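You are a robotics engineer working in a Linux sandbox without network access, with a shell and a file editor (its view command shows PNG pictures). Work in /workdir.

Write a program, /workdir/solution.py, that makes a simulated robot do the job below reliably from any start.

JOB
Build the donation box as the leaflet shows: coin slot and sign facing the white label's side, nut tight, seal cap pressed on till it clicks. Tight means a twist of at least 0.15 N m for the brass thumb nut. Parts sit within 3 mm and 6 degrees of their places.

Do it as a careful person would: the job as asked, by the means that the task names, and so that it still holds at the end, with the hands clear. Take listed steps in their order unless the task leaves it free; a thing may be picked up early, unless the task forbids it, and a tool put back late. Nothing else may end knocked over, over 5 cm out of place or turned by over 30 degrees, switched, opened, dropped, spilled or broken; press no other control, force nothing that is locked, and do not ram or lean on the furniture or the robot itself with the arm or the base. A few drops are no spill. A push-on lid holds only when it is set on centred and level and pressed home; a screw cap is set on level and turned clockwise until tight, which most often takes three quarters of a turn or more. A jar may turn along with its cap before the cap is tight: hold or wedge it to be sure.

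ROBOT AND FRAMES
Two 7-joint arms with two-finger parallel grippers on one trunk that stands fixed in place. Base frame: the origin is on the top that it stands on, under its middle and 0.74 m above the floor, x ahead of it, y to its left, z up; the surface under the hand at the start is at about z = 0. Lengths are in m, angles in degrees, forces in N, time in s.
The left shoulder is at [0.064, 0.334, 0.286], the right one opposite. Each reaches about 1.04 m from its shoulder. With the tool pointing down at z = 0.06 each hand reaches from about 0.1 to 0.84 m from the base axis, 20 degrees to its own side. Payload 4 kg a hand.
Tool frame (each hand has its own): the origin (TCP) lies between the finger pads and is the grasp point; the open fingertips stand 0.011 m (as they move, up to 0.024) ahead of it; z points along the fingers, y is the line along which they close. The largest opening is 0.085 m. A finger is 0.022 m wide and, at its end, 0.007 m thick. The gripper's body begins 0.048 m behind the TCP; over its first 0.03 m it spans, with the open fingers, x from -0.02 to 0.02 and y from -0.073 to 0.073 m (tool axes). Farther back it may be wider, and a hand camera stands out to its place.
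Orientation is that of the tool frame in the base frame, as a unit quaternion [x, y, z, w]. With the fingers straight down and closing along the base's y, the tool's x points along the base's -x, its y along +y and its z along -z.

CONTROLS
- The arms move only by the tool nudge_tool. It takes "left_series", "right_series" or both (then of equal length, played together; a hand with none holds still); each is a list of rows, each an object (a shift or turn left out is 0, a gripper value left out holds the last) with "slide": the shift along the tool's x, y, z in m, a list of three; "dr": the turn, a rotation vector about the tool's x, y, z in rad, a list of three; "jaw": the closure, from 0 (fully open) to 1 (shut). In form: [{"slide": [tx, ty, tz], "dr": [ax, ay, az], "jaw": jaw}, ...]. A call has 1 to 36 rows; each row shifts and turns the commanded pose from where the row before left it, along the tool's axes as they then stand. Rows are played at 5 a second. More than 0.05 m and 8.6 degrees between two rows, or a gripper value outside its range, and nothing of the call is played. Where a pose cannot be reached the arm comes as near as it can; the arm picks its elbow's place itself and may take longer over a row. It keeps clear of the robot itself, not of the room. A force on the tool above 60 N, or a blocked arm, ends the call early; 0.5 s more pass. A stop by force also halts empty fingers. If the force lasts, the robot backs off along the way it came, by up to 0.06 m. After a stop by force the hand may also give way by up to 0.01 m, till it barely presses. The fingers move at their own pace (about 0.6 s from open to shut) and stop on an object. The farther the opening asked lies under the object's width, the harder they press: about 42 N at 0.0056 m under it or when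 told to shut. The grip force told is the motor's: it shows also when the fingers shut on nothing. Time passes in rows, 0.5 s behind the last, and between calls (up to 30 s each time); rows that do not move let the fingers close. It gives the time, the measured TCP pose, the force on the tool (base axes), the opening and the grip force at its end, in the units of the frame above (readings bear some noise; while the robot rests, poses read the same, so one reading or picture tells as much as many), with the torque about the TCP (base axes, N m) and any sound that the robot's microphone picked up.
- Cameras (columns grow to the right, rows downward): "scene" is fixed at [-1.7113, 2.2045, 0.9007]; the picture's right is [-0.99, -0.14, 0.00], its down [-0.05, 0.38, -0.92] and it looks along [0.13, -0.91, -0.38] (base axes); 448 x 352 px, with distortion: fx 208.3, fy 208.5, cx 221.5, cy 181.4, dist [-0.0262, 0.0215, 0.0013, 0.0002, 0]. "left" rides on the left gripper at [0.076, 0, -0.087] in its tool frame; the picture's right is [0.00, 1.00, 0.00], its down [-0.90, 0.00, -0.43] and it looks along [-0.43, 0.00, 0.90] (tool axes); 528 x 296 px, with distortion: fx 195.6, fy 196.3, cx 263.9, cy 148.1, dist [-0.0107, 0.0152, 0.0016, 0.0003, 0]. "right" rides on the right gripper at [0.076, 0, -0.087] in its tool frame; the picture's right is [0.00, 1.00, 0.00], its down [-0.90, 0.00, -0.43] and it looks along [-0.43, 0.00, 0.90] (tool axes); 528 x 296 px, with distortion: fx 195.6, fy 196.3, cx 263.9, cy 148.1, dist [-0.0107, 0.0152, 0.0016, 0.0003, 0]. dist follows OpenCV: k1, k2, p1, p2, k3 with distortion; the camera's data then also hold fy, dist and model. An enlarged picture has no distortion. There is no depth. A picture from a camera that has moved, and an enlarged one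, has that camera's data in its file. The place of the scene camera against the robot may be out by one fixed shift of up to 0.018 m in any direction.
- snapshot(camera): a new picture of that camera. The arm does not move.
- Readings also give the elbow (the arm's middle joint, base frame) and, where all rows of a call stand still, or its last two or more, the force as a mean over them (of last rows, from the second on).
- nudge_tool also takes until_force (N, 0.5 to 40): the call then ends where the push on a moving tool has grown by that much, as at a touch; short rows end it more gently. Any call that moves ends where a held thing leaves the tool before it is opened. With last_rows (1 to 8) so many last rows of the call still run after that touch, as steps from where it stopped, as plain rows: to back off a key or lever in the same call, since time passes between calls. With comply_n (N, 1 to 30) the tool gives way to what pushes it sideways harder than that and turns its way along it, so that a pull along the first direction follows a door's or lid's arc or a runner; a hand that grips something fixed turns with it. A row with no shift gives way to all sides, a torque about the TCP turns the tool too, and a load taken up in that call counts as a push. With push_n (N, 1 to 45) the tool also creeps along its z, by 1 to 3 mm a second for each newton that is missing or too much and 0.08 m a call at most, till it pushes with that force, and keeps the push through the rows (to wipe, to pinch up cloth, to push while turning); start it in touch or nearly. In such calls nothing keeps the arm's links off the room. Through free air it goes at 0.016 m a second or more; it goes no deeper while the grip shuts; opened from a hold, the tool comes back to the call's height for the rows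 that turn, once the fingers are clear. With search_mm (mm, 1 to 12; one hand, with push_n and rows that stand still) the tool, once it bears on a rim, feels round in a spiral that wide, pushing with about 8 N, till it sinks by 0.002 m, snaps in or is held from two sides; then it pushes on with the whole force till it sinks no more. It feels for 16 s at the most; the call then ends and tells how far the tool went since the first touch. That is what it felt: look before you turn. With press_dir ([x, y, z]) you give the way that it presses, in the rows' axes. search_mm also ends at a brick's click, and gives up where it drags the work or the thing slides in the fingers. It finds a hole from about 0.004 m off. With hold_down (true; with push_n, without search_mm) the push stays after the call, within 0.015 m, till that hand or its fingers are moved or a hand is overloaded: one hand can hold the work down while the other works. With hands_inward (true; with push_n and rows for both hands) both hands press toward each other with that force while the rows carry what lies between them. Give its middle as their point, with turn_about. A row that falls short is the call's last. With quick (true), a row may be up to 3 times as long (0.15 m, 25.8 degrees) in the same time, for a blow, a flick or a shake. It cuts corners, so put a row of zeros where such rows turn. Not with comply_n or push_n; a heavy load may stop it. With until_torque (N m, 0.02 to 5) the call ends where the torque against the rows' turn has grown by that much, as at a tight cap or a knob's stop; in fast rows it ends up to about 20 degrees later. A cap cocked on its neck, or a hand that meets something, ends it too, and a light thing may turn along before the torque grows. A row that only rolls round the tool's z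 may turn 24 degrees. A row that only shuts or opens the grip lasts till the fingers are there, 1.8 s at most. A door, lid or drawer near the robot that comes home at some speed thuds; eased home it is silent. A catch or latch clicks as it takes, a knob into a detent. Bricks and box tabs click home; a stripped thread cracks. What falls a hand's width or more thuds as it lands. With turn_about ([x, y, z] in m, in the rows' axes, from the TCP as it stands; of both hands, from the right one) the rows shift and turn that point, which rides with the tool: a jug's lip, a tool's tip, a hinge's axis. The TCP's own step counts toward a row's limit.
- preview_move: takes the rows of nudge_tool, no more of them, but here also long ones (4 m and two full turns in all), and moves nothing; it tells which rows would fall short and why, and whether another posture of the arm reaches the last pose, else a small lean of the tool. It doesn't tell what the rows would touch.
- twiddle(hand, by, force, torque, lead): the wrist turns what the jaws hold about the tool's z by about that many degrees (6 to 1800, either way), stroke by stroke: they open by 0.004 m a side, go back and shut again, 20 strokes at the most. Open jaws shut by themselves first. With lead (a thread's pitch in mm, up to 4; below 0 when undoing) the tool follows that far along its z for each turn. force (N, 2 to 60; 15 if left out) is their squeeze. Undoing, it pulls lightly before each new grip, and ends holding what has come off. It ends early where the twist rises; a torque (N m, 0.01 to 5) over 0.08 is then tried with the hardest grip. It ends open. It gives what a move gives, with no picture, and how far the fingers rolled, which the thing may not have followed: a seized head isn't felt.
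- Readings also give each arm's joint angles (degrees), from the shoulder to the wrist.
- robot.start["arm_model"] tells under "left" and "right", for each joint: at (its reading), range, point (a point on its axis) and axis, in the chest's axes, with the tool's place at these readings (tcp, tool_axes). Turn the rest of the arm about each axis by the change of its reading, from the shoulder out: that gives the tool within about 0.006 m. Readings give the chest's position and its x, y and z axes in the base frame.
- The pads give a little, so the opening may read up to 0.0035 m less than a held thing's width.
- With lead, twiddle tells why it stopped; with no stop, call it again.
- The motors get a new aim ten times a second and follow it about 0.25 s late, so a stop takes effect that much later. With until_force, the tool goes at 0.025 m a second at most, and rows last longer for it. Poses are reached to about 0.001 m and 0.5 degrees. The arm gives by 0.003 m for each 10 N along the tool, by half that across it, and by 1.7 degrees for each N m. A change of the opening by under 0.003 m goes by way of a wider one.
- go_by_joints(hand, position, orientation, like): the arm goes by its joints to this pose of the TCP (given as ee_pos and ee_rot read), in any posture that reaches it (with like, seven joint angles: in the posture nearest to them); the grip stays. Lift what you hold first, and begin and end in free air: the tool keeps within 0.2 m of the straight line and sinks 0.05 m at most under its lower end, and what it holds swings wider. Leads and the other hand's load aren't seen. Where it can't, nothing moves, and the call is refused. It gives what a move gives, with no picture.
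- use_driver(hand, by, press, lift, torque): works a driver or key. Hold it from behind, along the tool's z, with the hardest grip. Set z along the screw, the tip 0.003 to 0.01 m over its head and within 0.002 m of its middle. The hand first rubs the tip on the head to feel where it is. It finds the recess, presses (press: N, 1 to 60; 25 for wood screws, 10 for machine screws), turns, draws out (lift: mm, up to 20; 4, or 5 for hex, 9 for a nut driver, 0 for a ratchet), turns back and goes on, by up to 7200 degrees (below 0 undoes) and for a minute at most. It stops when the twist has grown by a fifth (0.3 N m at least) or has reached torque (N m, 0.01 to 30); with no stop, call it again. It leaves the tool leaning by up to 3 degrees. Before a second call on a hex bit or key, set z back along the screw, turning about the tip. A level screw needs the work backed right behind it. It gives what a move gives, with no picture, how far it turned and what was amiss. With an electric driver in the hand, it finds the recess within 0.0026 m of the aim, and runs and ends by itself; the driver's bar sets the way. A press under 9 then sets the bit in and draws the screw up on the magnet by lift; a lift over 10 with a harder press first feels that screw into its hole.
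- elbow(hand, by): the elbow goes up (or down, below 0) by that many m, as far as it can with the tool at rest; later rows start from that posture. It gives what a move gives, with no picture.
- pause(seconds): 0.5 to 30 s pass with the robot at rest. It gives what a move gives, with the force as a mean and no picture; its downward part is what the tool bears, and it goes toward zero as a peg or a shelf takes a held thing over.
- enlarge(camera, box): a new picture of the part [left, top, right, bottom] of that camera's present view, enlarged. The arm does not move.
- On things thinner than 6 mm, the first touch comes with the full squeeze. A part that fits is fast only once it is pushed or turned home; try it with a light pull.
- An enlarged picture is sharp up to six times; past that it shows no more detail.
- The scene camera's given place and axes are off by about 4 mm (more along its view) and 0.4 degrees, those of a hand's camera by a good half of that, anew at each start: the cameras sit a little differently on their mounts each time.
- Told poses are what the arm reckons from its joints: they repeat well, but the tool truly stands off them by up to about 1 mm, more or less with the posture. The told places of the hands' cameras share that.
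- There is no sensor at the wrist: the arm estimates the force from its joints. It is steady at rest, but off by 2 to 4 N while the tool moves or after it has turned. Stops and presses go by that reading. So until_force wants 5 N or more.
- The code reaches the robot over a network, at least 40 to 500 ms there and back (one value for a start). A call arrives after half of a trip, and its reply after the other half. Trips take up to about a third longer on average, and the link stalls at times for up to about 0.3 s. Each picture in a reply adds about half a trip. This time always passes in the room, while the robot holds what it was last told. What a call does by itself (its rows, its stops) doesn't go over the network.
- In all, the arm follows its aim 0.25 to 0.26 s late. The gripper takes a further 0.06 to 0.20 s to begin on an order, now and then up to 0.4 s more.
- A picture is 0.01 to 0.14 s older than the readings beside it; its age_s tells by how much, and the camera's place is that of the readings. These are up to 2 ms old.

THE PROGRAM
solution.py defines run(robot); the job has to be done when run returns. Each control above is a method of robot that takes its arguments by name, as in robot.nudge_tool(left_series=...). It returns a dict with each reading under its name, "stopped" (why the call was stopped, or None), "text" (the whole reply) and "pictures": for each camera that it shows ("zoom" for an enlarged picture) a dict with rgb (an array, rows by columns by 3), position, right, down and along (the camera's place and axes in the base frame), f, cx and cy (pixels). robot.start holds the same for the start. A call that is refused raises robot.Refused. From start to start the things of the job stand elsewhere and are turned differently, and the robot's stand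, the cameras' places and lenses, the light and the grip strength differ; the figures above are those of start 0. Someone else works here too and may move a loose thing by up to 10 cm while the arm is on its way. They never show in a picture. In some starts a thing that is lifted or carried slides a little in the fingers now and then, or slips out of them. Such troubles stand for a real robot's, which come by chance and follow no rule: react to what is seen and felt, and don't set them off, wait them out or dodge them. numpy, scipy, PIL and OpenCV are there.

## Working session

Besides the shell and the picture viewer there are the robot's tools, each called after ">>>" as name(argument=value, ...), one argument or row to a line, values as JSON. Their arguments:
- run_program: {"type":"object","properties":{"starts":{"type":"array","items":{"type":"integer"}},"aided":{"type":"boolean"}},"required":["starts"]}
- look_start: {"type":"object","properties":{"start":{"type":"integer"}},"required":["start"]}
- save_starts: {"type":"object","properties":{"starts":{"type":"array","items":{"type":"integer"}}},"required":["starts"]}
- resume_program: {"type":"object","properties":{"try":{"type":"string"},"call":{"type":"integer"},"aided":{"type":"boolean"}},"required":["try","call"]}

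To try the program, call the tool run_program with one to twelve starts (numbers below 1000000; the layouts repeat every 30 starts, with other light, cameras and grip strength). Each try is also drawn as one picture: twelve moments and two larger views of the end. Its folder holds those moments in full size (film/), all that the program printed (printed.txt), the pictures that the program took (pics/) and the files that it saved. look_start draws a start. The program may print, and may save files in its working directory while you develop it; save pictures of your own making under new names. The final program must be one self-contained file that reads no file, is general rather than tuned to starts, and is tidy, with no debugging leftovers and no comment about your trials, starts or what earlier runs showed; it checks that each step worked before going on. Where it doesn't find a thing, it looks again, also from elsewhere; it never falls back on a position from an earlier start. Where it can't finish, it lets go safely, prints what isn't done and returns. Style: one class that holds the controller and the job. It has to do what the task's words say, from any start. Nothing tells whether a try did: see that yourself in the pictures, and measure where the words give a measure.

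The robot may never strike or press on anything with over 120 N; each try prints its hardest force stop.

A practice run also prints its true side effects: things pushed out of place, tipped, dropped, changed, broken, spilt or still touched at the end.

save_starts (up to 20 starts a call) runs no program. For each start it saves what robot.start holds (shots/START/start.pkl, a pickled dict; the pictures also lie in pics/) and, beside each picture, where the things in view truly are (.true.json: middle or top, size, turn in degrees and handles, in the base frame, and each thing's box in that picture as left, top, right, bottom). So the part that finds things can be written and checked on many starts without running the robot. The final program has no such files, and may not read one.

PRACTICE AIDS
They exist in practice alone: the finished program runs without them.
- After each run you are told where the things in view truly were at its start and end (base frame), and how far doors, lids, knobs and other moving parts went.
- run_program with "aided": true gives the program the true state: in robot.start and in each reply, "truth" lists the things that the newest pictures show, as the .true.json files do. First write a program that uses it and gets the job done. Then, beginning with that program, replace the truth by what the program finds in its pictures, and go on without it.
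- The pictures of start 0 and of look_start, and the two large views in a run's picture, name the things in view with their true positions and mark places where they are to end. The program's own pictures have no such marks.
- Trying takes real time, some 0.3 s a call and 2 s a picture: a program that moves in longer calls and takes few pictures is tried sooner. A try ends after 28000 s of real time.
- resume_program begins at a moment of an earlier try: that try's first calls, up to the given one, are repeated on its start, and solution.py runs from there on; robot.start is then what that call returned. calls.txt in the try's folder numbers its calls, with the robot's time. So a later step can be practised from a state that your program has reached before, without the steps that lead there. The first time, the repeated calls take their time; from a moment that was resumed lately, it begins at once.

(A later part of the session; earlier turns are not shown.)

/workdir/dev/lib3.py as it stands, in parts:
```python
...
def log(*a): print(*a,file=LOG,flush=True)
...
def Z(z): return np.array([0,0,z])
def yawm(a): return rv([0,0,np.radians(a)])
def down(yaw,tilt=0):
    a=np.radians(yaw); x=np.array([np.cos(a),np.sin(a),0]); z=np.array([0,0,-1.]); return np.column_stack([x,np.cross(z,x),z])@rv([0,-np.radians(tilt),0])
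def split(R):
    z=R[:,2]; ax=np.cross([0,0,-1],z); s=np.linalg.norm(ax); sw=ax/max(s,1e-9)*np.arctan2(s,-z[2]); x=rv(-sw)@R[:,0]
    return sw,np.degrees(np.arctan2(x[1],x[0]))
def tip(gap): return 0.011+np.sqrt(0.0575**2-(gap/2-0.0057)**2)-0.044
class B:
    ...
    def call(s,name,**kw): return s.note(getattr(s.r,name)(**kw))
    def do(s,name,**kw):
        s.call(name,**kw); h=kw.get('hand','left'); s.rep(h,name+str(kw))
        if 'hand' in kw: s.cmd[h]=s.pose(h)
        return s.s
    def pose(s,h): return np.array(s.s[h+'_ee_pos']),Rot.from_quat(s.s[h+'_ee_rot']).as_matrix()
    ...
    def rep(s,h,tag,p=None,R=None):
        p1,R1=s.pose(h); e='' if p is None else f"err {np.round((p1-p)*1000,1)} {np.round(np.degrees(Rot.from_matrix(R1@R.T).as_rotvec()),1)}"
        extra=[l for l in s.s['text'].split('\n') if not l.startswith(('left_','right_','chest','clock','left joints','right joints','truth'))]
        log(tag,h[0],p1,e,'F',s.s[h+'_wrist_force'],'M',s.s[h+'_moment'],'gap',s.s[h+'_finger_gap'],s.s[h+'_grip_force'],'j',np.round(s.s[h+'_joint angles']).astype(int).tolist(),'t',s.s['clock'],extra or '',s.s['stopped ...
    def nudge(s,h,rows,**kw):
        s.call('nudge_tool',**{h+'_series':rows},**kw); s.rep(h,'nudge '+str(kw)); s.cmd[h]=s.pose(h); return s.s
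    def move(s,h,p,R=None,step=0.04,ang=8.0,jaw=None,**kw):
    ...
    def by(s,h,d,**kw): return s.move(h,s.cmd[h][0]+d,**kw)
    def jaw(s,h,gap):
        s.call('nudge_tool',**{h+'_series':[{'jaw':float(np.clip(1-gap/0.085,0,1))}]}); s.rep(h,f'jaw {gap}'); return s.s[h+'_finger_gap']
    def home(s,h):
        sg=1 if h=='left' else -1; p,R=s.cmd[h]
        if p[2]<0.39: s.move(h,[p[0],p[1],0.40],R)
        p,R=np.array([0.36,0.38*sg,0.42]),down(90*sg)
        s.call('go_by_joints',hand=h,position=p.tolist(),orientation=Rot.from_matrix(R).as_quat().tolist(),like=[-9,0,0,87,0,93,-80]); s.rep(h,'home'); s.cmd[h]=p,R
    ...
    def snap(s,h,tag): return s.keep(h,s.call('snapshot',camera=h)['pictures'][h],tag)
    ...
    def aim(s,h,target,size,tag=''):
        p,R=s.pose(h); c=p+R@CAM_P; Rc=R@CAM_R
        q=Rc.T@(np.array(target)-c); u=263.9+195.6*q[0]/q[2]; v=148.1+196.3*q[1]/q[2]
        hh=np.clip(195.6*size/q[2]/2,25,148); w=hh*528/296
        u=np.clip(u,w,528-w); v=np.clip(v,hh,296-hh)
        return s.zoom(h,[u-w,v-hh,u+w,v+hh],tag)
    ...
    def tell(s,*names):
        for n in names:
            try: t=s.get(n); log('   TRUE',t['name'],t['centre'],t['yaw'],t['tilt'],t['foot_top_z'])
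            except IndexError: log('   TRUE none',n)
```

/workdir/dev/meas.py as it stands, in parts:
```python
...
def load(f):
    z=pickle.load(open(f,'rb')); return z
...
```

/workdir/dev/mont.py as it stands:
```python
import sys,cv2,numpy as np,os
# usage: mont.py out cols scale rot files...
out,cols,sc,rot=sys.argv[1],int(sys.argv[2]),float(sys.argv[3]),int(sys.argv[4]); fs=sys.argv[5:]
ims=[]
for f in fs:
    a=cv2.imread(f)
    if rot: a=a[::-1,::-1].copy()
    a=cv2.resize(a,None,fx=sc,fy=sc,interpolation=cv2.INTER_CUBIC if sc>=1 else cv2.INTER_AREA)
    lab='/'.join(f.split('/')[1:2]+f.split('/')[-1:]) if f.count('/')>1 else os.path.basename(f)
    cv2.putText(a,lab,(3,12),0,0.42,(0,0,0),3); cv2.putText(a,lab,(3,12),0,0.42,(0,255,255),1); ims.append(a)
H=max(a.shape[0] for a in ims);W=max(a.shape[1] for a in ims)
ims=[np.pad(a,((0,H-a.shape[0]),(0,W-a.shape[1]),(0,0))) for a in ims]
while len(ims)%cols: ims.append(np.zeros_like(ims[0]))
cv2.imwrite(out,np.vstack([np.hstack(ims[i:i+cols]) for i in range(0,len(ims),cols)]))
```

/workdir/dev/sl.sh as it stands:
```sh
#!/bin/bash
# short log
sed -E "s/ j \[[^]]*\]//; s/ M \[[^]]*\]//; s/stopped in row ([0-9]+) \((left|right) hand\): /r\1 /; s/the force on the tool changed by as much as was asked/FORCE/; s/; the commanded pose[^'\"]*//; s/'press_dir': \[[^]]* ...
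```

```bash
cd /workdir; dev/sl.sh runs/018_start15/log.txt ;  tail -2 runs/018_start15/calls.txt;  python3 dev/mont.py tmp/a.png 2 1 0 runs/018_start15/z*.png
```

```text
move l [0.5094 0.0506 0.308 ] err [-0.7  0.3  0.2] [-0.  -0.1  0. ] F [1.9, 4.3, 2.2] gap 0.0403 0.1 t 371.2  
move l [0.5716 0.1427 0.2994] err [-0.4 -0.3 -0.6] [-0.1 -0.1  0.3] F [1.3, 3.2, 1.9] gap 0.0345 0.0 t 372.9  
move l [0.5715 0.1427 0.0578] err [-0.5 -0.3  0.4] [ 0.  -0.2  0.2] F [2.3, 3.5, 3.2] gap 0.0345 0.1 t 375.0  
move{'until_force': 8} l [0.5717 0.1429 0.03  ] err [-0.3 -0.1  2.6] [-0.1 -0.2  0.2] F [-1.1, 0.3, 5.6] gap 0.0345 0.1 t 376.9  
jaw 0 l [0.5719 0.1379 0.0311]  F [-1.2, -5.5, 6.4] gap 0.0177 39.5 t 378.4  
move l [0.5708 0.1429 0.2378] err [-0.9  0.  -2.2] [-0.1  0.   0.2] F [0.4, 0.6, 0.8] gap 0.0177 39.1 t 380.5  
   TRUE red seal cap [0.571, 0.143, 0.216] 156.0 1 [0.207, 0.225]
move l [0.5107 0.0501 0.2343] err [ 0.7  0.1 -0.1] [ 0.1 -0.1  0.3] F [2.0, -0.1, 0.5] gap 0.0177 39.4 t 382.1  
move l [0.5105 0.0501 0.2171] err [ 0.5  0.1 -0.3] [-0.1 -0.1  0.2] F [1.0, -1.3, 0.7] gap 0.0177 39.7 t 382.9  
move{'until_force': 6} l [0.5105 0.0497 0.2059] err [ 0.5 -0.3 11.5] [0.  0.  0.2] F [-1.4, 0.5, 1.3] gap 0.0177 39.4 t 385.0 ["r5 FORCE's line, as far along as the tool got"] 
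   TRUE red seal cap [0.511, 0.05, 0.185] 158.0 2 [0.176, 0.195]
115 385.0 s nudge_tool
116 385.1 s enlarge
```

View /workdir/tmp/a.png

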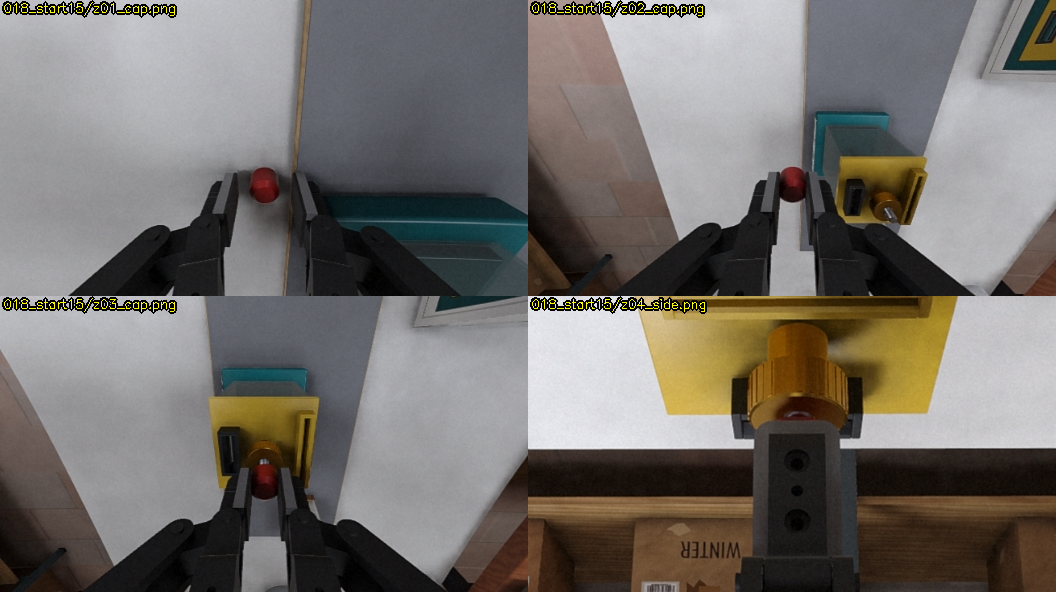

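```bash
cd /workdir; ls runs | tail -3; cat > dev/e14.py <<'EOF'
def run(robot):
    b=B(robot); h='left'; p=np.array([0.51,0.05,0.007])
    for i in range(14):
        b.call('nudge_tool',left_series=[{'slide':[0,0,0.001]}]); b.rep(h,'push')
        if 'click' in b.s['text']: break
    log(b.s['text'][-600:] if 'truth' not in b.s['text'] else [l for l in b.s['text'].split('\n') if 'click' in l]); log([k for k in b.s])
    b.cmd[h]=b.pose(h)
    b.aim('right',p+Z(0.17),0.08,'side'); b.tell('cap')
    b.jaw(h,0.035); b.by(h,Z(0.12)); b.aim('right',p+Z(0.17),0.08,'side'); b.tell('cap')
    b.home('right')
    c=np.array([0.31,-0.035,0.007]); g=Z(0.096-0.02+tip(0.003)); R=down(0)
    b.move(h,c+Z(0.33),R,jaw=0.7); b.move(h,c+g+Z(0.04)); b.snap(h,'sign'); b.move(h,c+g,step=0.005,until_force=8)
    b.jaw(h,0); b.by(h,Z(0.03),step=0.01); b.by(h,Z(0.19)); b.snap(h,'sign'); b.tell('sign')
    at=p+yawm(180)@[0,0.032,0]+g
    b.move(h,at+Z(0.22)); b.move(h,at+Z(0.158)); b.snap(h,'sign'); b.tell('sign','lid')
    for dx,dy in ((0,0),(1.5,0),(-1.5,0),(0,1.5),(0,-1.5),(2.5,0),(-2.5,0),(0,2.5),(0,-2.5),(0,0)):
        o=np.array([dx,dy,0])/1000; log('OFFSET',dx,dy)
        b.move(h,at+o+Z(0.158)); b.move(h,at+o+Z(0.134),step=0.004,until_force=6)
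        if (dx,dy)==(0,0): b.snap(h,'sign'); b.tell('sign')
        b.move(h,at+o+Z(0.158))
    b.move(h,at+Z(0.158)); b.move(h,at+Z(0.134),step=0.004,until_force=6)
    b.nudge(h,[{}]*5,push_n=10,search_mm=4); b.jaw(h,0.025); b.by(h,Z(0.1)); b.snap(h,'end'); b.tell('sign','lid','cap')
EOF
cat dev/lib3.py dev/e14.py > solution.py
```

```text
016_start15
017_start15
018_start15
```

>>> resume_program(
  try="018_start15",
  call=115,
  aided=true,
)

```text
start 15: the program ran to its end; ended at 461 s after 69 calls; force stops 0; side effects: none; picture: runs/019_start15/film.png
truly, at the start (base frame, m): donation box base middle [0.51, 0.05, 0.096], turned -180.0 degrees; clear coin case middle [0.652, 0.181, 0.055], turned 122.0 degrees; coin slot lid middle [0.287, 0.033, 0.02], turned -87.0 degrees; appeal sign middle [0.31, -0.035, 0.055], turned -180.0 degrees; brass thumb nut middle [0.567, -0.121, 0.013], turned 32.0 degrees; red seal cap middle [0.572, 0.143, 0.009], turned 155.0 degrees; sponge middle [0.45, -0.46, 0.076]; grey work board middle [0.51, 0.015, 0.011], turned -180.0 degrees; battery middle [0.46, -0.538, 0.085], turned 157.0 degrees; battery middle [0.5, -0.538, 0.085], turned 133.0 degrees; candlestick middle [0.3, -0.56, 0.138], turned 90.0 degrees
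truly, at the end (base frame, m): donation box base middle [0.511, 0.05, 0.096], turned -180.0 degrees; clear coin case middle [0.511, 0.05, 0.086], turned -180.0 degrees; coin slot lid middle [0.511, 0.05, 0.147], turned -180.0 degrees; appeal sign middle [0.512, 0.018, 0.195], turned -180.0 degrees; brass thumb nut middle [0.511, 0.05, 0.16], turned 39.0 degrees; red seal cap middle [0.511, 0.05, 0.184], turned 159.0 degrees; grey work board middle [0.51, 0.015, 0.011], turned -180.0 degrees; candlestick middle [0.3, -0.56, 0.138], turned 90.0 degrees; sponge middle [0.45, -0.46, 0.076]; battery middle [0.46, -0.538, 0.085], turned 157.0 degrees; battery middle [0.5, -0.538, 0.085], turned 133.0 degrees; book middle [0.128, -0.552, 0.126], turned -177.0 degrees; book middle [0.129, -0.546, 0.102], turned 178.0 degrees; china owl middle [0.27, -0.69, 0.114], turned 90.0 degrees
```

```bash
cd /workdir; W=330 dev/sl.sh runs/019_start15/log.txt | grep -v '^move [lr]' ;  tail -2 runs/019_start15/calls.txt;  python3 dev/mont.py tmp/a.png 3 1 0 runs/019_start15/z0[1-6]*.png runs/019_start15/z08*.png
```

```text
push l [0.5106 0.0498 0.2073]  F [-2.5, 0.1, 2.8] gap 0.0177 40.1 t 385.7  
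push l [0.5106 0.0498 0.2072]  F [-2.5, 0.6, 4.0] gap 0.0177 39.7 t 386.5  
push l [0.5106 0.0497 0.2072]  F [-1.9, 0.4, 5.5] gap 0.0177 39.8 t 387.4  
push l [0.5107 0.0497 0.2071]  F [-1.7, 0.5, 6.9] gap 0.0177 39.7 t 388.3  
push l [0.5107 0.0497 0.207 ]  F [-1.6, 1.3, 9.0] gap 0.0177 39.1 t 389.2  
push l [0.5101 0.0499 0.2061]  F [-2.9, 3.3, 9.8] gap 0.0177 40.1 t 390.1 ['heard: snap'] 
push l [0.5101 0.0499 0.2061]  F [-4.2, 2.1, 10.5] gap 0.0177 39.7 t 390.9  
push l [0.51   0.05   0.2061]  F [-5.0, 1.8, 11.1] gap 0.0177 39.4 t 391.8  
push l [0.51   0.0499 0.2061]  F [-5.7, 1.6, 12.8] gap 0.0177 40.1 t 392.7  
push l [0.51   0.0499 0.206 ]  F [-6.5, 1.7, 14.8] gap 0.0177 39.6 t 393.5  
push l [0.51   0.0499 0.206 ]  F [-6.6, 1.7, 16.1] gap 0.0177 40.3 t 394.4  
push l [0.5101 0.0499 0.2058]  F [-6.9, 1.8, 18.0] gap 0.0177 39.9 t 395.3  
push l [0.5101 0.0499 0.2058]  F [-7.5, 2.1, 19.5] gap 0.0177 40.0 t 396.2  
push l [0.5101 0.0499 0.2058]  F [-7.7, 2.0, 19.3] gap 0.0177 39.1 t 397.1  
left_grip_force: 39.1
left_joint angles: [31.3, 34.3, -0.7, 77.8, 0.4, 67.5, -32.1]
left_elbow: [0.2648, 0.2111, 0.633]
right_ee_pos: [0.5096, -0.0562, 0.2853]
right_ee_rot: [-0.653, 0.653, 0.271, 0.271]
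right_wrist_force: [-2.6, 1.5, -0.7]
right_moment: [0.03, -0.27, 0.15]
right_finger_gap: 0.0853
right_grip_force: 0.1
right_joint angles: [-10.5, 28.4, -25.7, 94.3, -39.4, 56.5, -80.1]
right_elbow: [0.253, -0.372, 0.6568]
left joints allow a turn about the tool's z of: [250.0, -180.0]
chest position: [-0.0002, -0.0, 0.2859]
chest axes: [[1.0, 0.0, 0.0004], [0.0, 1.0, 0.0], [-0.0004, 0.0, 1.0]]
['stopped', 'text', 'clock', 'left_ee_pos', 'left_ee_rot', 'left_wrist_force', 'left_moment', 'left_finger_gap', 'left_grip_force', 'left_joint angles', 'left_elbow', 'right_ee_pos', 'right_ee_rot', 'right_wrist_force', 'right_moment', 'right_finger_gap', 'right_grip_force', 'right_joint angles', 'right_elbow', "left joints allo
   TRUE red seal cap [0.511, 0.05, 0.184] 159.0 1 [0.175, 0.193]
jaw 0.035 l [0.51   0.0499 0.2057]  F [-0.2, -2.1, -1.4] gap 0.0351 0.0 t 398.8  
   TRUE red seal cap [0.511, 0.05, 0.184] 159.0 0 [0.175, 0.193]
home r [ 0.3595 -0.3801  0.4205]  F [-1.4, 2.3, -2.6] gap 0.0853 0.1 t 404.4  
move{'until_force': 8} l [ 0.3091 -0.0351  0.1076] err [-0.9 -0.1  0.3] [0.1 0.5 0.1] F [0.2, -2.7, -0.3] gap 0.0252 0.1 t 410.5  
jaw 0 l [ 0.3091 -0.0351  0.1078]  F [0.2, -2.4, 0.2] gap 0.0029 34.6 t 411.7  
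   TRUE appeal sign [0.312, -0.035, 0.275] -180.0 0 [0.227, 0.323]
   TRUE appeal sign [0.511, 0.018, 0.212] -180.0 0 [0.164, 0.26]
   TRUE coin slot lid [0.511, 0.051, 0.147] -180.0 0 [0.134, 0.16]
OFFSET 0 0
move{'until_force': 6} l [0.5105 0.0176 0.2479] err [ 0.5 -0.4  6.6] [0.1 0.5 0.1] F [-0.6, -1.0, 1.9] gap 0.0029 34.5 t 421.2 ["r6 FORCE's line, as far along as the tool got"] 
   TRUE appeal sign [0.512, 0.018, 0.195] -180.0 0 [0.147, 0.243]
OFFSET 1.5 0
move{'until_force': 6} l [0.5109 0.0182 0.2647] err [-0.6  0.2 23.4] [0.1 0.5 0.1] F [0.9, 1.0, 0.9] gap 0.0029 34.7 t 424.5 ["r3 FORCE's line, as far along as the tool got"] 
OFFSET -1.5 0
move{'until_force': 6} l [0.5092 0.0174 0.2531] err [ 0.7 -0.6 11.8] [0.1 0.5 0.1] F [-0.7, -0.7, -0.3] gap 0.0029 34.9 t 428.1 ["r6 FORCE's line, as far along as the tool got"] 
OFFSET 0 1.5
move{'until_force': 6} l [0.5097 0.0198 0.265 ] err [-0.3  0.3 23.7] [0.2 0.5 0.1] F [0.7, -0.4, 0.0] gap 0.0029 34.6 t 431.2 ["r3 FORCE's line, as far along as the tool got"] 
OFFSET 0 -1.5
move{'until_force': 6} l [0.5099 0.0162 0.264 ] err [-0.1 -0.3 22.7] [0.1 0.5 0.1] F [0.0, -0.2, 0.3] gap 0.0029 35.0 t 434.2 ["r3 FORCE's line, as far along as the tool got"] 
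OFFSET 2.5 0
move{'until_force': 6} l [0.5123 0.0179 0.2647] err [-0.2 -0.1 23.4] [0.1 0.5 0.1] F [-0.5, 0.3, 0.7] gap 0.0029 34.8 t 437.2 ["r3 FORCE's line, as far along as the tool got"] 
OFFSET -2.5 0
move{'until_force': 6} l [0.5071 0.0186 0.265 ] err [-0.4  0.6 23.7] [0.1 0.5 0.1] F [-0.1, 0.3, 0.6] gap 0.0029 34.8 t 440.3 ["r3 FORCE's line, as far along as the tool got"] 
OFFSET 0 2.5
move{'until_force': 6} l [0.5106 0.0204 0.265 ] err [ 0.6 -0.1 23.7] [0.1 0.5 0.1] F [1.6, 1.8, -0.3] gap 0.0029 35.0 t 443.3 ["r3 FORCE's line, as far along as the tool got"] 
OFFSET 0 -2.5
move{'until_force': 6} l [0.5099 0.015  0.265 ] err [-0.1 -0.5 23.7] [0.1 0.5 0.1] F [-0.3, -1.0, -0.7] gap 0.0029 34.4 t 446.4 ["r3 FORCE's line, as far along as the tool got"] 
OFFSET 0 0
move{'until_force': 6} l [0.5098 0.0181 0.2647] err [-0.2  0.1 23.4] [0.2 0.5 0.1] F [0.3, 2.3, 0.0] gap 0.0029 35.0 t 449.3 ["r3 FORCE's line, as far along as the tool got"] 
   TRUE appeal sign [0.511, 0.019, 0.207] -180.0 1 [0.159, 0.255]
move{'until_force': 6} l [0.5098 0.0181 0.2647] err [-0.2  0.1 23.4] [0.1 0.5 0.1] F [-1.1, -1.0, 1.1] gap 0.0029 34.7 t 452.6 ["r3 FORCE's line, as far along as the tool got"] 
nudge {'push_n': 10, 'search_mm': 4} l [0.5119 0.0179 0.2532]  F [0.0, -2.1, -0.1] gap 0.0029 34.5 t 458.5 ['the left tool went since the first touch: [0.0018, -0.0002, -0.0117]', 'r5 it sank and bears again, or is held from two sides'] 
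jaw 0.025 l [0.5119 0.0179 0.2531]  F [-0.2, -2.8, -0.6] gap 0.0249 0.1 t 459.8  
   TRUE appeal sign [0.512, 0.018, 0.195] -180.0 0 [0.147, 0.243]
   TRUE coin slot lid [0.511, 0.05, 0.147] -180.0 0 [0.134, 0.16]
   TRUE red seal cap [0.511, 0.05, 0.184] 159.0 0 [0.175, 0.193]
183 461.1 s nudge_tool
184 461.3 s snapshot
```

View /workdir/tmp/a.png

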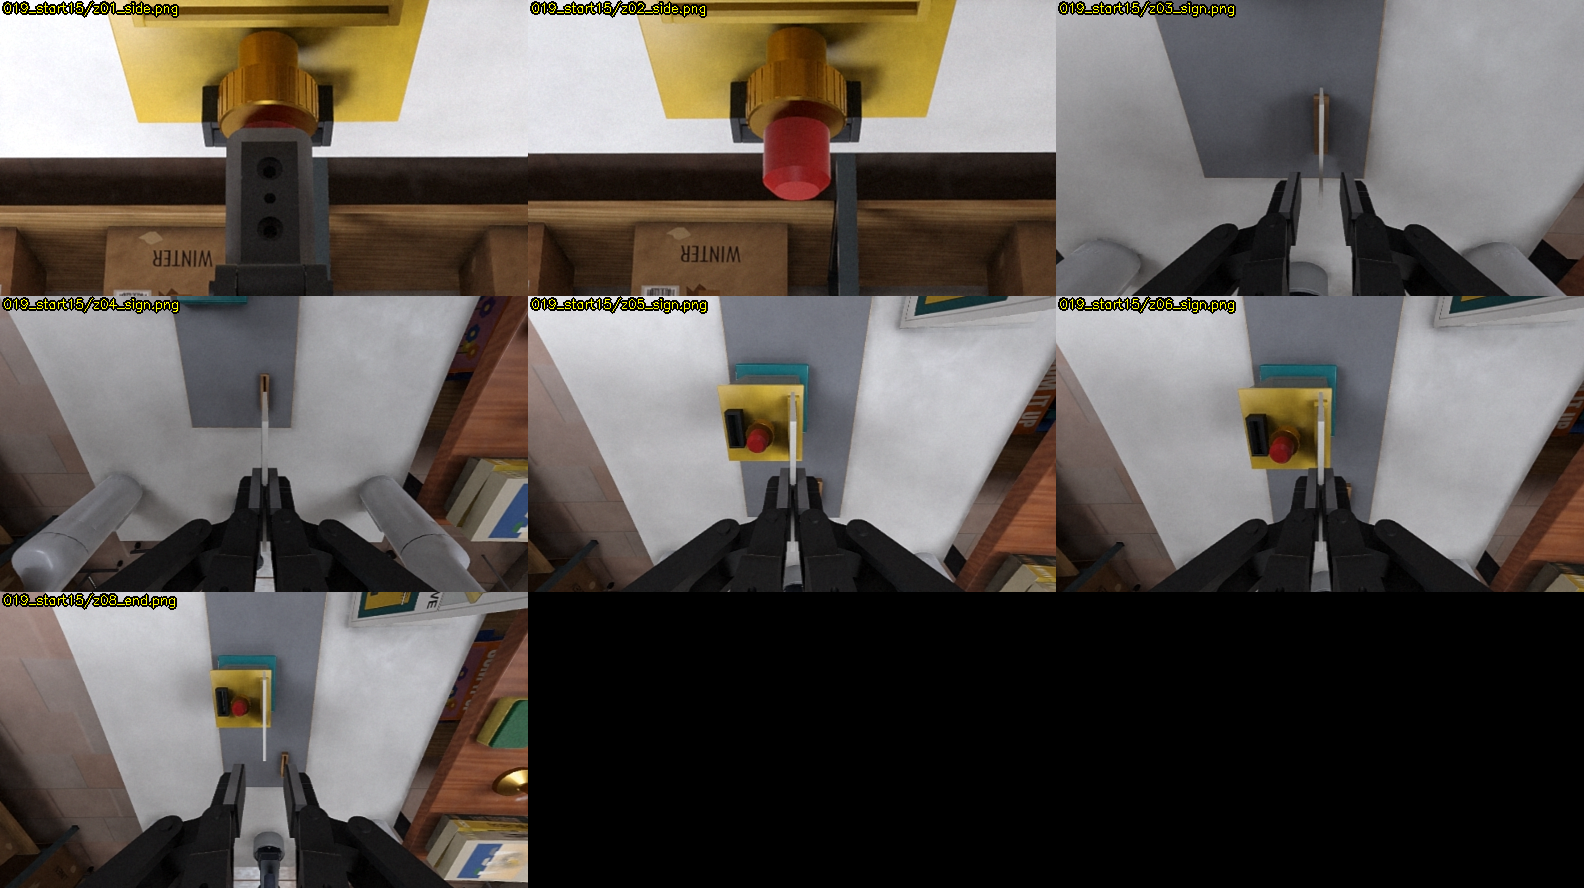

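```bash
cd /workdir; cat > dev/e15.py <<'EOF'
def run(robot):
    b=B(robot); data=[]
    for h in ('left','right'):
        p,R=b.cmd[h]
        if p[2]<0.39: b.move(h,[p[0],p[1],0.40],R,jaw=0)
    for h,sg in (('left',1),('right',-1)):
        try: b.home(h)
        except robot.Refused as e:
            print('REFUSED',h,str(e)[:100]); b.move(h,[0.36,0.38*sg,0.42],down(90*sg)); b.do('elbow',hand=h,by=0.3)
    def keep(h,pic,tag): data.append(dict(pic,hand=h,tool=b.pose(h),gap=b.s[h+'_finger_gap'],tag=tag))
    for h,sg in (('left',1),('right',-1)):
        keep(h,b.call('enlarge',camera=h,box=[132,140,396,288])['pictures']['zoom'],'fingers')
        for x,y,z,yaw,tilt in ((0.36,0.38,0.42,90,0),(0.24,0.16,0.38,90,0),(0.38,0.0,0.38,90,0),(0.58,0.12,0.36,90,0),(0.60,0.34,0.38,90,0)):
            b.move(h,[x,y*sg,z],down(yaw*sg,tilt))
            if np.linalg.norm(b.pose(h)[0]-[x,y*sg,z])>0.003: print('SHORT',h,x,y)
            keep(h,b.call('snapshot',camera=h)['pictures'][h],'survey')
        b.move(h,[0.36,0.38*sg,0.42],down(90*sg))
    pickle.dump((data,b.truth),open('survey.pkl','wb'))
EOF
cat dev/lib3.py dev/e15.py > solution.py
```

```text
(no output)
```

>>> run_program(
  starts=[0,1,2,3,4,5],
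  aided=true,
)

```text
start 0: the program ran to its end; ended at 49 s after 28 calls; force stops 0; side effects: none; picture: runs/020_start0/film.png
truly, at the start (base frame, m): donation box base middle [0.175, -0.09, 0.093], turned 24.0 degrees; clear coin case middle [0.355, 0.042, 0.062], turned -84.0 degrees; coin slot lid middle [0.46, -0.32, 0.018], turned -31.0 degrees; appeal sign middle [0.385, -0.29, 0.055], turned -90.0 degrees; donation box leaflet middle [0.592, 0.17, 0.133], turned -82.0 degrees; grey work board middle [0.335, -0.09, 0.011], turned -90.0 degrees
truly, at the end (base frame, m): donation box base middle [0.175, -0.09, 0.093], turned 24.0 degrees; clear coin case middle [0.355, 0.042, 0.062], turned -84.0 degrees; coin slot lid middle [0.46, -0.32, 0.018], turned -31.0 degrees; appeal sign middle [0.385, -0.29, 0.055], turned -90.0 degrees; brass thumb nut middle [0.208, 0.149, 0.013], turned 117.0 degrees; red seal cap middle [0.247, 0.042, 0.016], turned 64.0 degrees

start 1: the program ran to its end; ended at 68 s after 28 calls; force stops 0; side effects: none; picture: runs/020_start1/film.png
truly, at the start (base frame, m): donation box base middle [0.119, -0.049, 0.093], turned 88.0 degrees; clear coin case middle [0.305, 0.042, 0.062], turned -84.0 degrees; coin slot lid middle [0.243, -0.306, 0.02], turned 100.0 degrees; appeal sign middle [0.335, -0.29, 0.055], turned -90.0 degrees; donation box leaflet middle [0.544, 0.159, 0.133], turned -92.0 degrees; grey work board middle [0.285, -0.09, 0.011], turned -90.0 degrees; sponge middle [0.76, -0.15, 0.076]
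truly, at the end (base frame, m): donation box base middle [0.119, -0.049, 0.093], turned 88.0 degrees; clear coin case middle [0.305, 0.042, 0.062], turned -84.0 degrees; coin slot lid middle [0.243, -0.306, 0.02], turned 100.0 degrees; appeal sign middle [0.335, -0.29, 0.055], turned -90.0 degrees; brass thumb nut middle [0.143, 0.189, 0.013], turned 46.0 degrees; red seal cap middle [0.146, 0.065, 0.009], turned 96.0 degrees; donation box leaflet middle [0.544, 0.159, 0.133], turned -92.0 degrees

start 2: the program ran to its end; ended at 53 s after 28 calls; force stops 0; side effects: none; picture: runs/020_start2/film.png
truly, at the start (base frame, m): donation box base middle [0.41, 0.05, 0.096], turned -180.0 degrees; clear coin case middle [0.615, 0.177, 0.059], turned 35.0 degrees; coin slot lid middle [0.471, 0.183, 0.013], turned 2.0 degrees; appeal sign middle [0.21, -0.035, 0.055], turned -180.0 degrees; brass thumb nut middle [0.362, 0.141, 0.013], turned -78.0 degrees; red seal cap middle [0.645, 0.005, 0.016], turned 90.0 degrees; grey work board middle [0.41, 0.015, 0.011], turned -180.0 degrees; donation box leaflet middle [0.694, -0.266, 0.133], turned -176.0 degrees; sponge middle [0.35, -0.46, 0.076]
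truly, at the end (base frame, m): donation box base middle [0.41, 0.05, 0.096], turned -180.0 degrees; clear coin case middle [0.615, 0.177, 0.059], turned 35.0 degrees; coin slot lid middle [0.471, 0.183, 0.013], turned 2.0 degrees; appeal sign middle [0.21, -0.035, 0.055], turned -180.0 degrees; brass thumb nut middle [0.362, 0.141, 0.013], turned -78.0 degrees; red seal cap middle [0.645, 0.005, 0.016], turned 90.0 degrees; sponge middle [0.35, -0.46, 0.076]; battery middle [0.36, -0.538, 0.085], turned 157.0 degrees; battery middle [0.4, -0.538, 0.085], turned 133.0 degrees; candlestick middle [0.2, -0.56, 0.138], turned 90.0 degrees
SHORT left 0.6 0.34

start 3: the program ran to its end; ended at 56 s after 28 calls; force stops 0; side effects: none; picture: runs/020_start3/film.png
truly, at the start (base frame, m): donation box base middle [0.2, -0.04, 0.096], turned -90.0 degrees; clear coin case middle [0.255, 0.092, 0.062], turned -84.0 degrees; appeal sign middle [0.285, -0.24, 0.055], turned -90.0 degrees; red seal cap middle [0.361, 0.105, 0.009], turned 157.0 degrees; donation box leaflet middle [0.514, 0.216, 0.133], turned -87.0 degrees; sponge middle [0.71, -0.1, 0.076]; candlestick middle [0.81, -0.25, 0.138], turned 180.0 degrees; book middle [0.801, -0.423, 0.126], turned -87.0 degrees; book middle [0.796, -0.422, 0.102], turned -92.0 degrees; grey work board middle [0.235, -0.04, 0.011], turned -90.0 degrees; battery middle [0.788, -0.09, 0.085], turned -113.0 degrees; book middle [0.801, -0.424, 0.075], turned -90.0 degrees
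truly, at the end (base frame, m): donation box base middle [0.2, -0.04, 0.096], turned -90.0 degrees; clear coin case middle [0.255, 0.092, 0.062], turned -84.0 degrees; coin slot lid middle [0.19, -0.175, 0.02], turned 0.0 degrees; appeal sign middle [0.285, -0.24, 0.055], turned -90.0 degrees; brass thumb nut middle [0.095, 0.16, 0.013], turned -173.0 degrees; red seal cap middle [0.361, 0.105, 0.009], turned 157.0 degrees; donation box leaflet middle [0.514, 0.216, 0.133], turned -87.0 degrees

start 4: the program ran to its end; ended at 60 s after 28 calls; force stops 0; side effects: none; picture: runs/020_start4/film.png
truly, at the start (base frame, m): donation box base middle [0.3, 0.06, 0.096], turned -90.0 degrees; clear coin case middle [0.355, 0.192, 0.062], turned -84.0 degrees; coin slot lid middle [0.468, -0.182, 0.018], turned 75.0 degrees; appeal sign middle [0.385, -0.14, 0.055], turned -90.0 degrees; red seal cap middle [0.483, 0.142, 0.009], turned 163.0 degrees; donation box leaflet middle [0.615, 0.171, 0.133], turned -91.0 degrees; grey work board middle [0.335, 0.06, 0.011], turned -90.0 degrees
truly, at the end (base frame, m): donation box base middle [0.3, 0.06, 0.096], turned -90.0 degrees; clear coin case middle [0.355, 0.192, 0.062], turned -84.0 degrees; coin slot lid middle [0.468, -0.182, 0.018], turned 75.0 degrees; appeal sign middle [0.385, -0.14, 0.055], turned -90.0 degrees; brass thumb nut middle [0.209, 0.123, 0.013], turned 139.0 degrees; red seal cap middle [0.483, 0.142, 0.009], turned 163.0 degrees

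start 5: the program ran to its end; ended at 57 s after 28 calls; force stops 0; side effects: none; picture: runs/020_start5/film.png
truly, at the start (base frame, m): donation box base middle [0.3, -0.04, 0.096], turned -90.0 degrees; clear coin case middle [0.355, 0.092, 0.062], turned -84.0 degrees; coin slot lid middle [0.264, -0.26, 0.02], turned 25.0 degrees; appeal sign middle [0.385, -0.24, 0.055], turned -90.0 degrees; red seal cap middle [0.476, 0.055, 0.009], turned 156.0 degrees; donation box leaflet middle [0.602, 0.195, 0.133], turned -90.0 degrees; grey work board middle [0.335, -0.04, 0.011], turned -90.0 degrees
truly, at the end (base frame, m): donation box base middle [0.3, -0.04, 0.096], turned -90.0 degrees; clear coin case middle [0.355, 0.092, 0.062], turned -84.0 degrees; coin slot lid middle [0.264, -0.26, 0.02], turned 25.0 degrees; appeal sign middle [0.385, -0.24, 0.055], turned -90.0 degrees; brass thumb nut middle [0.167, 0.124, 0.013], turned -174.0 degrees; red seal cap middle [0.476, 0.055, 0.009], turned 156.0 degrees
```

```bash
cd /workdir; ls -la --time-style=full-iso runs/020_*/survey.pkl
```

```text
-rw-r--r-- 1 agent agent 5636209 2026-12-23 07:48:16.632668346 +0000 runs/020_start0/survey.pkl
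-rw-r--r-- 1 agent agent 5636209 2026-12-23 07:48:01.226631176 +0000 runs/020_start1/survey.pkl
-rw-r--r-- 1 agent agent 5636085 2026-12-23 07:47:50.266631669 +0000 runs/020_start2/survey.pkl
-rw-r--r-- 1 agent agent 5636362 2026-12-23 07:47:54.530631477 +0000 runs/020_start3/survey.pkl
-rw-r--r-- 1 agent agent 5636228 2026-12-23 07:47:56.766631377 +0000 runs/020_start4/survey.pkl
-rw-r--r-- 1 agent agent 5636209 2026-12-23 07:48:23.262630187 +0000 runs/020_start5/survey.pkl
```

```bash
cd /workdir; cat > dev/sv.py <<'EOF'
import sys,pickle,cv2,numpy as np
d,t=pickle.load(open(sys.argv[1]+'/survey.pkl','rb'))
ims=[p['rgb'][...,::-1] for p in d]
cv2.imwrite('tmp/a.png',np.vstack([np.hstack(ims[i:i+3]) for i in range(0,12,3)]))
EOF
python3 dev/sv.py runs/020_start3; grep -h "out of reach" runs/020_*/log.txt | cut -c1-400
```

```text
(no output)
```

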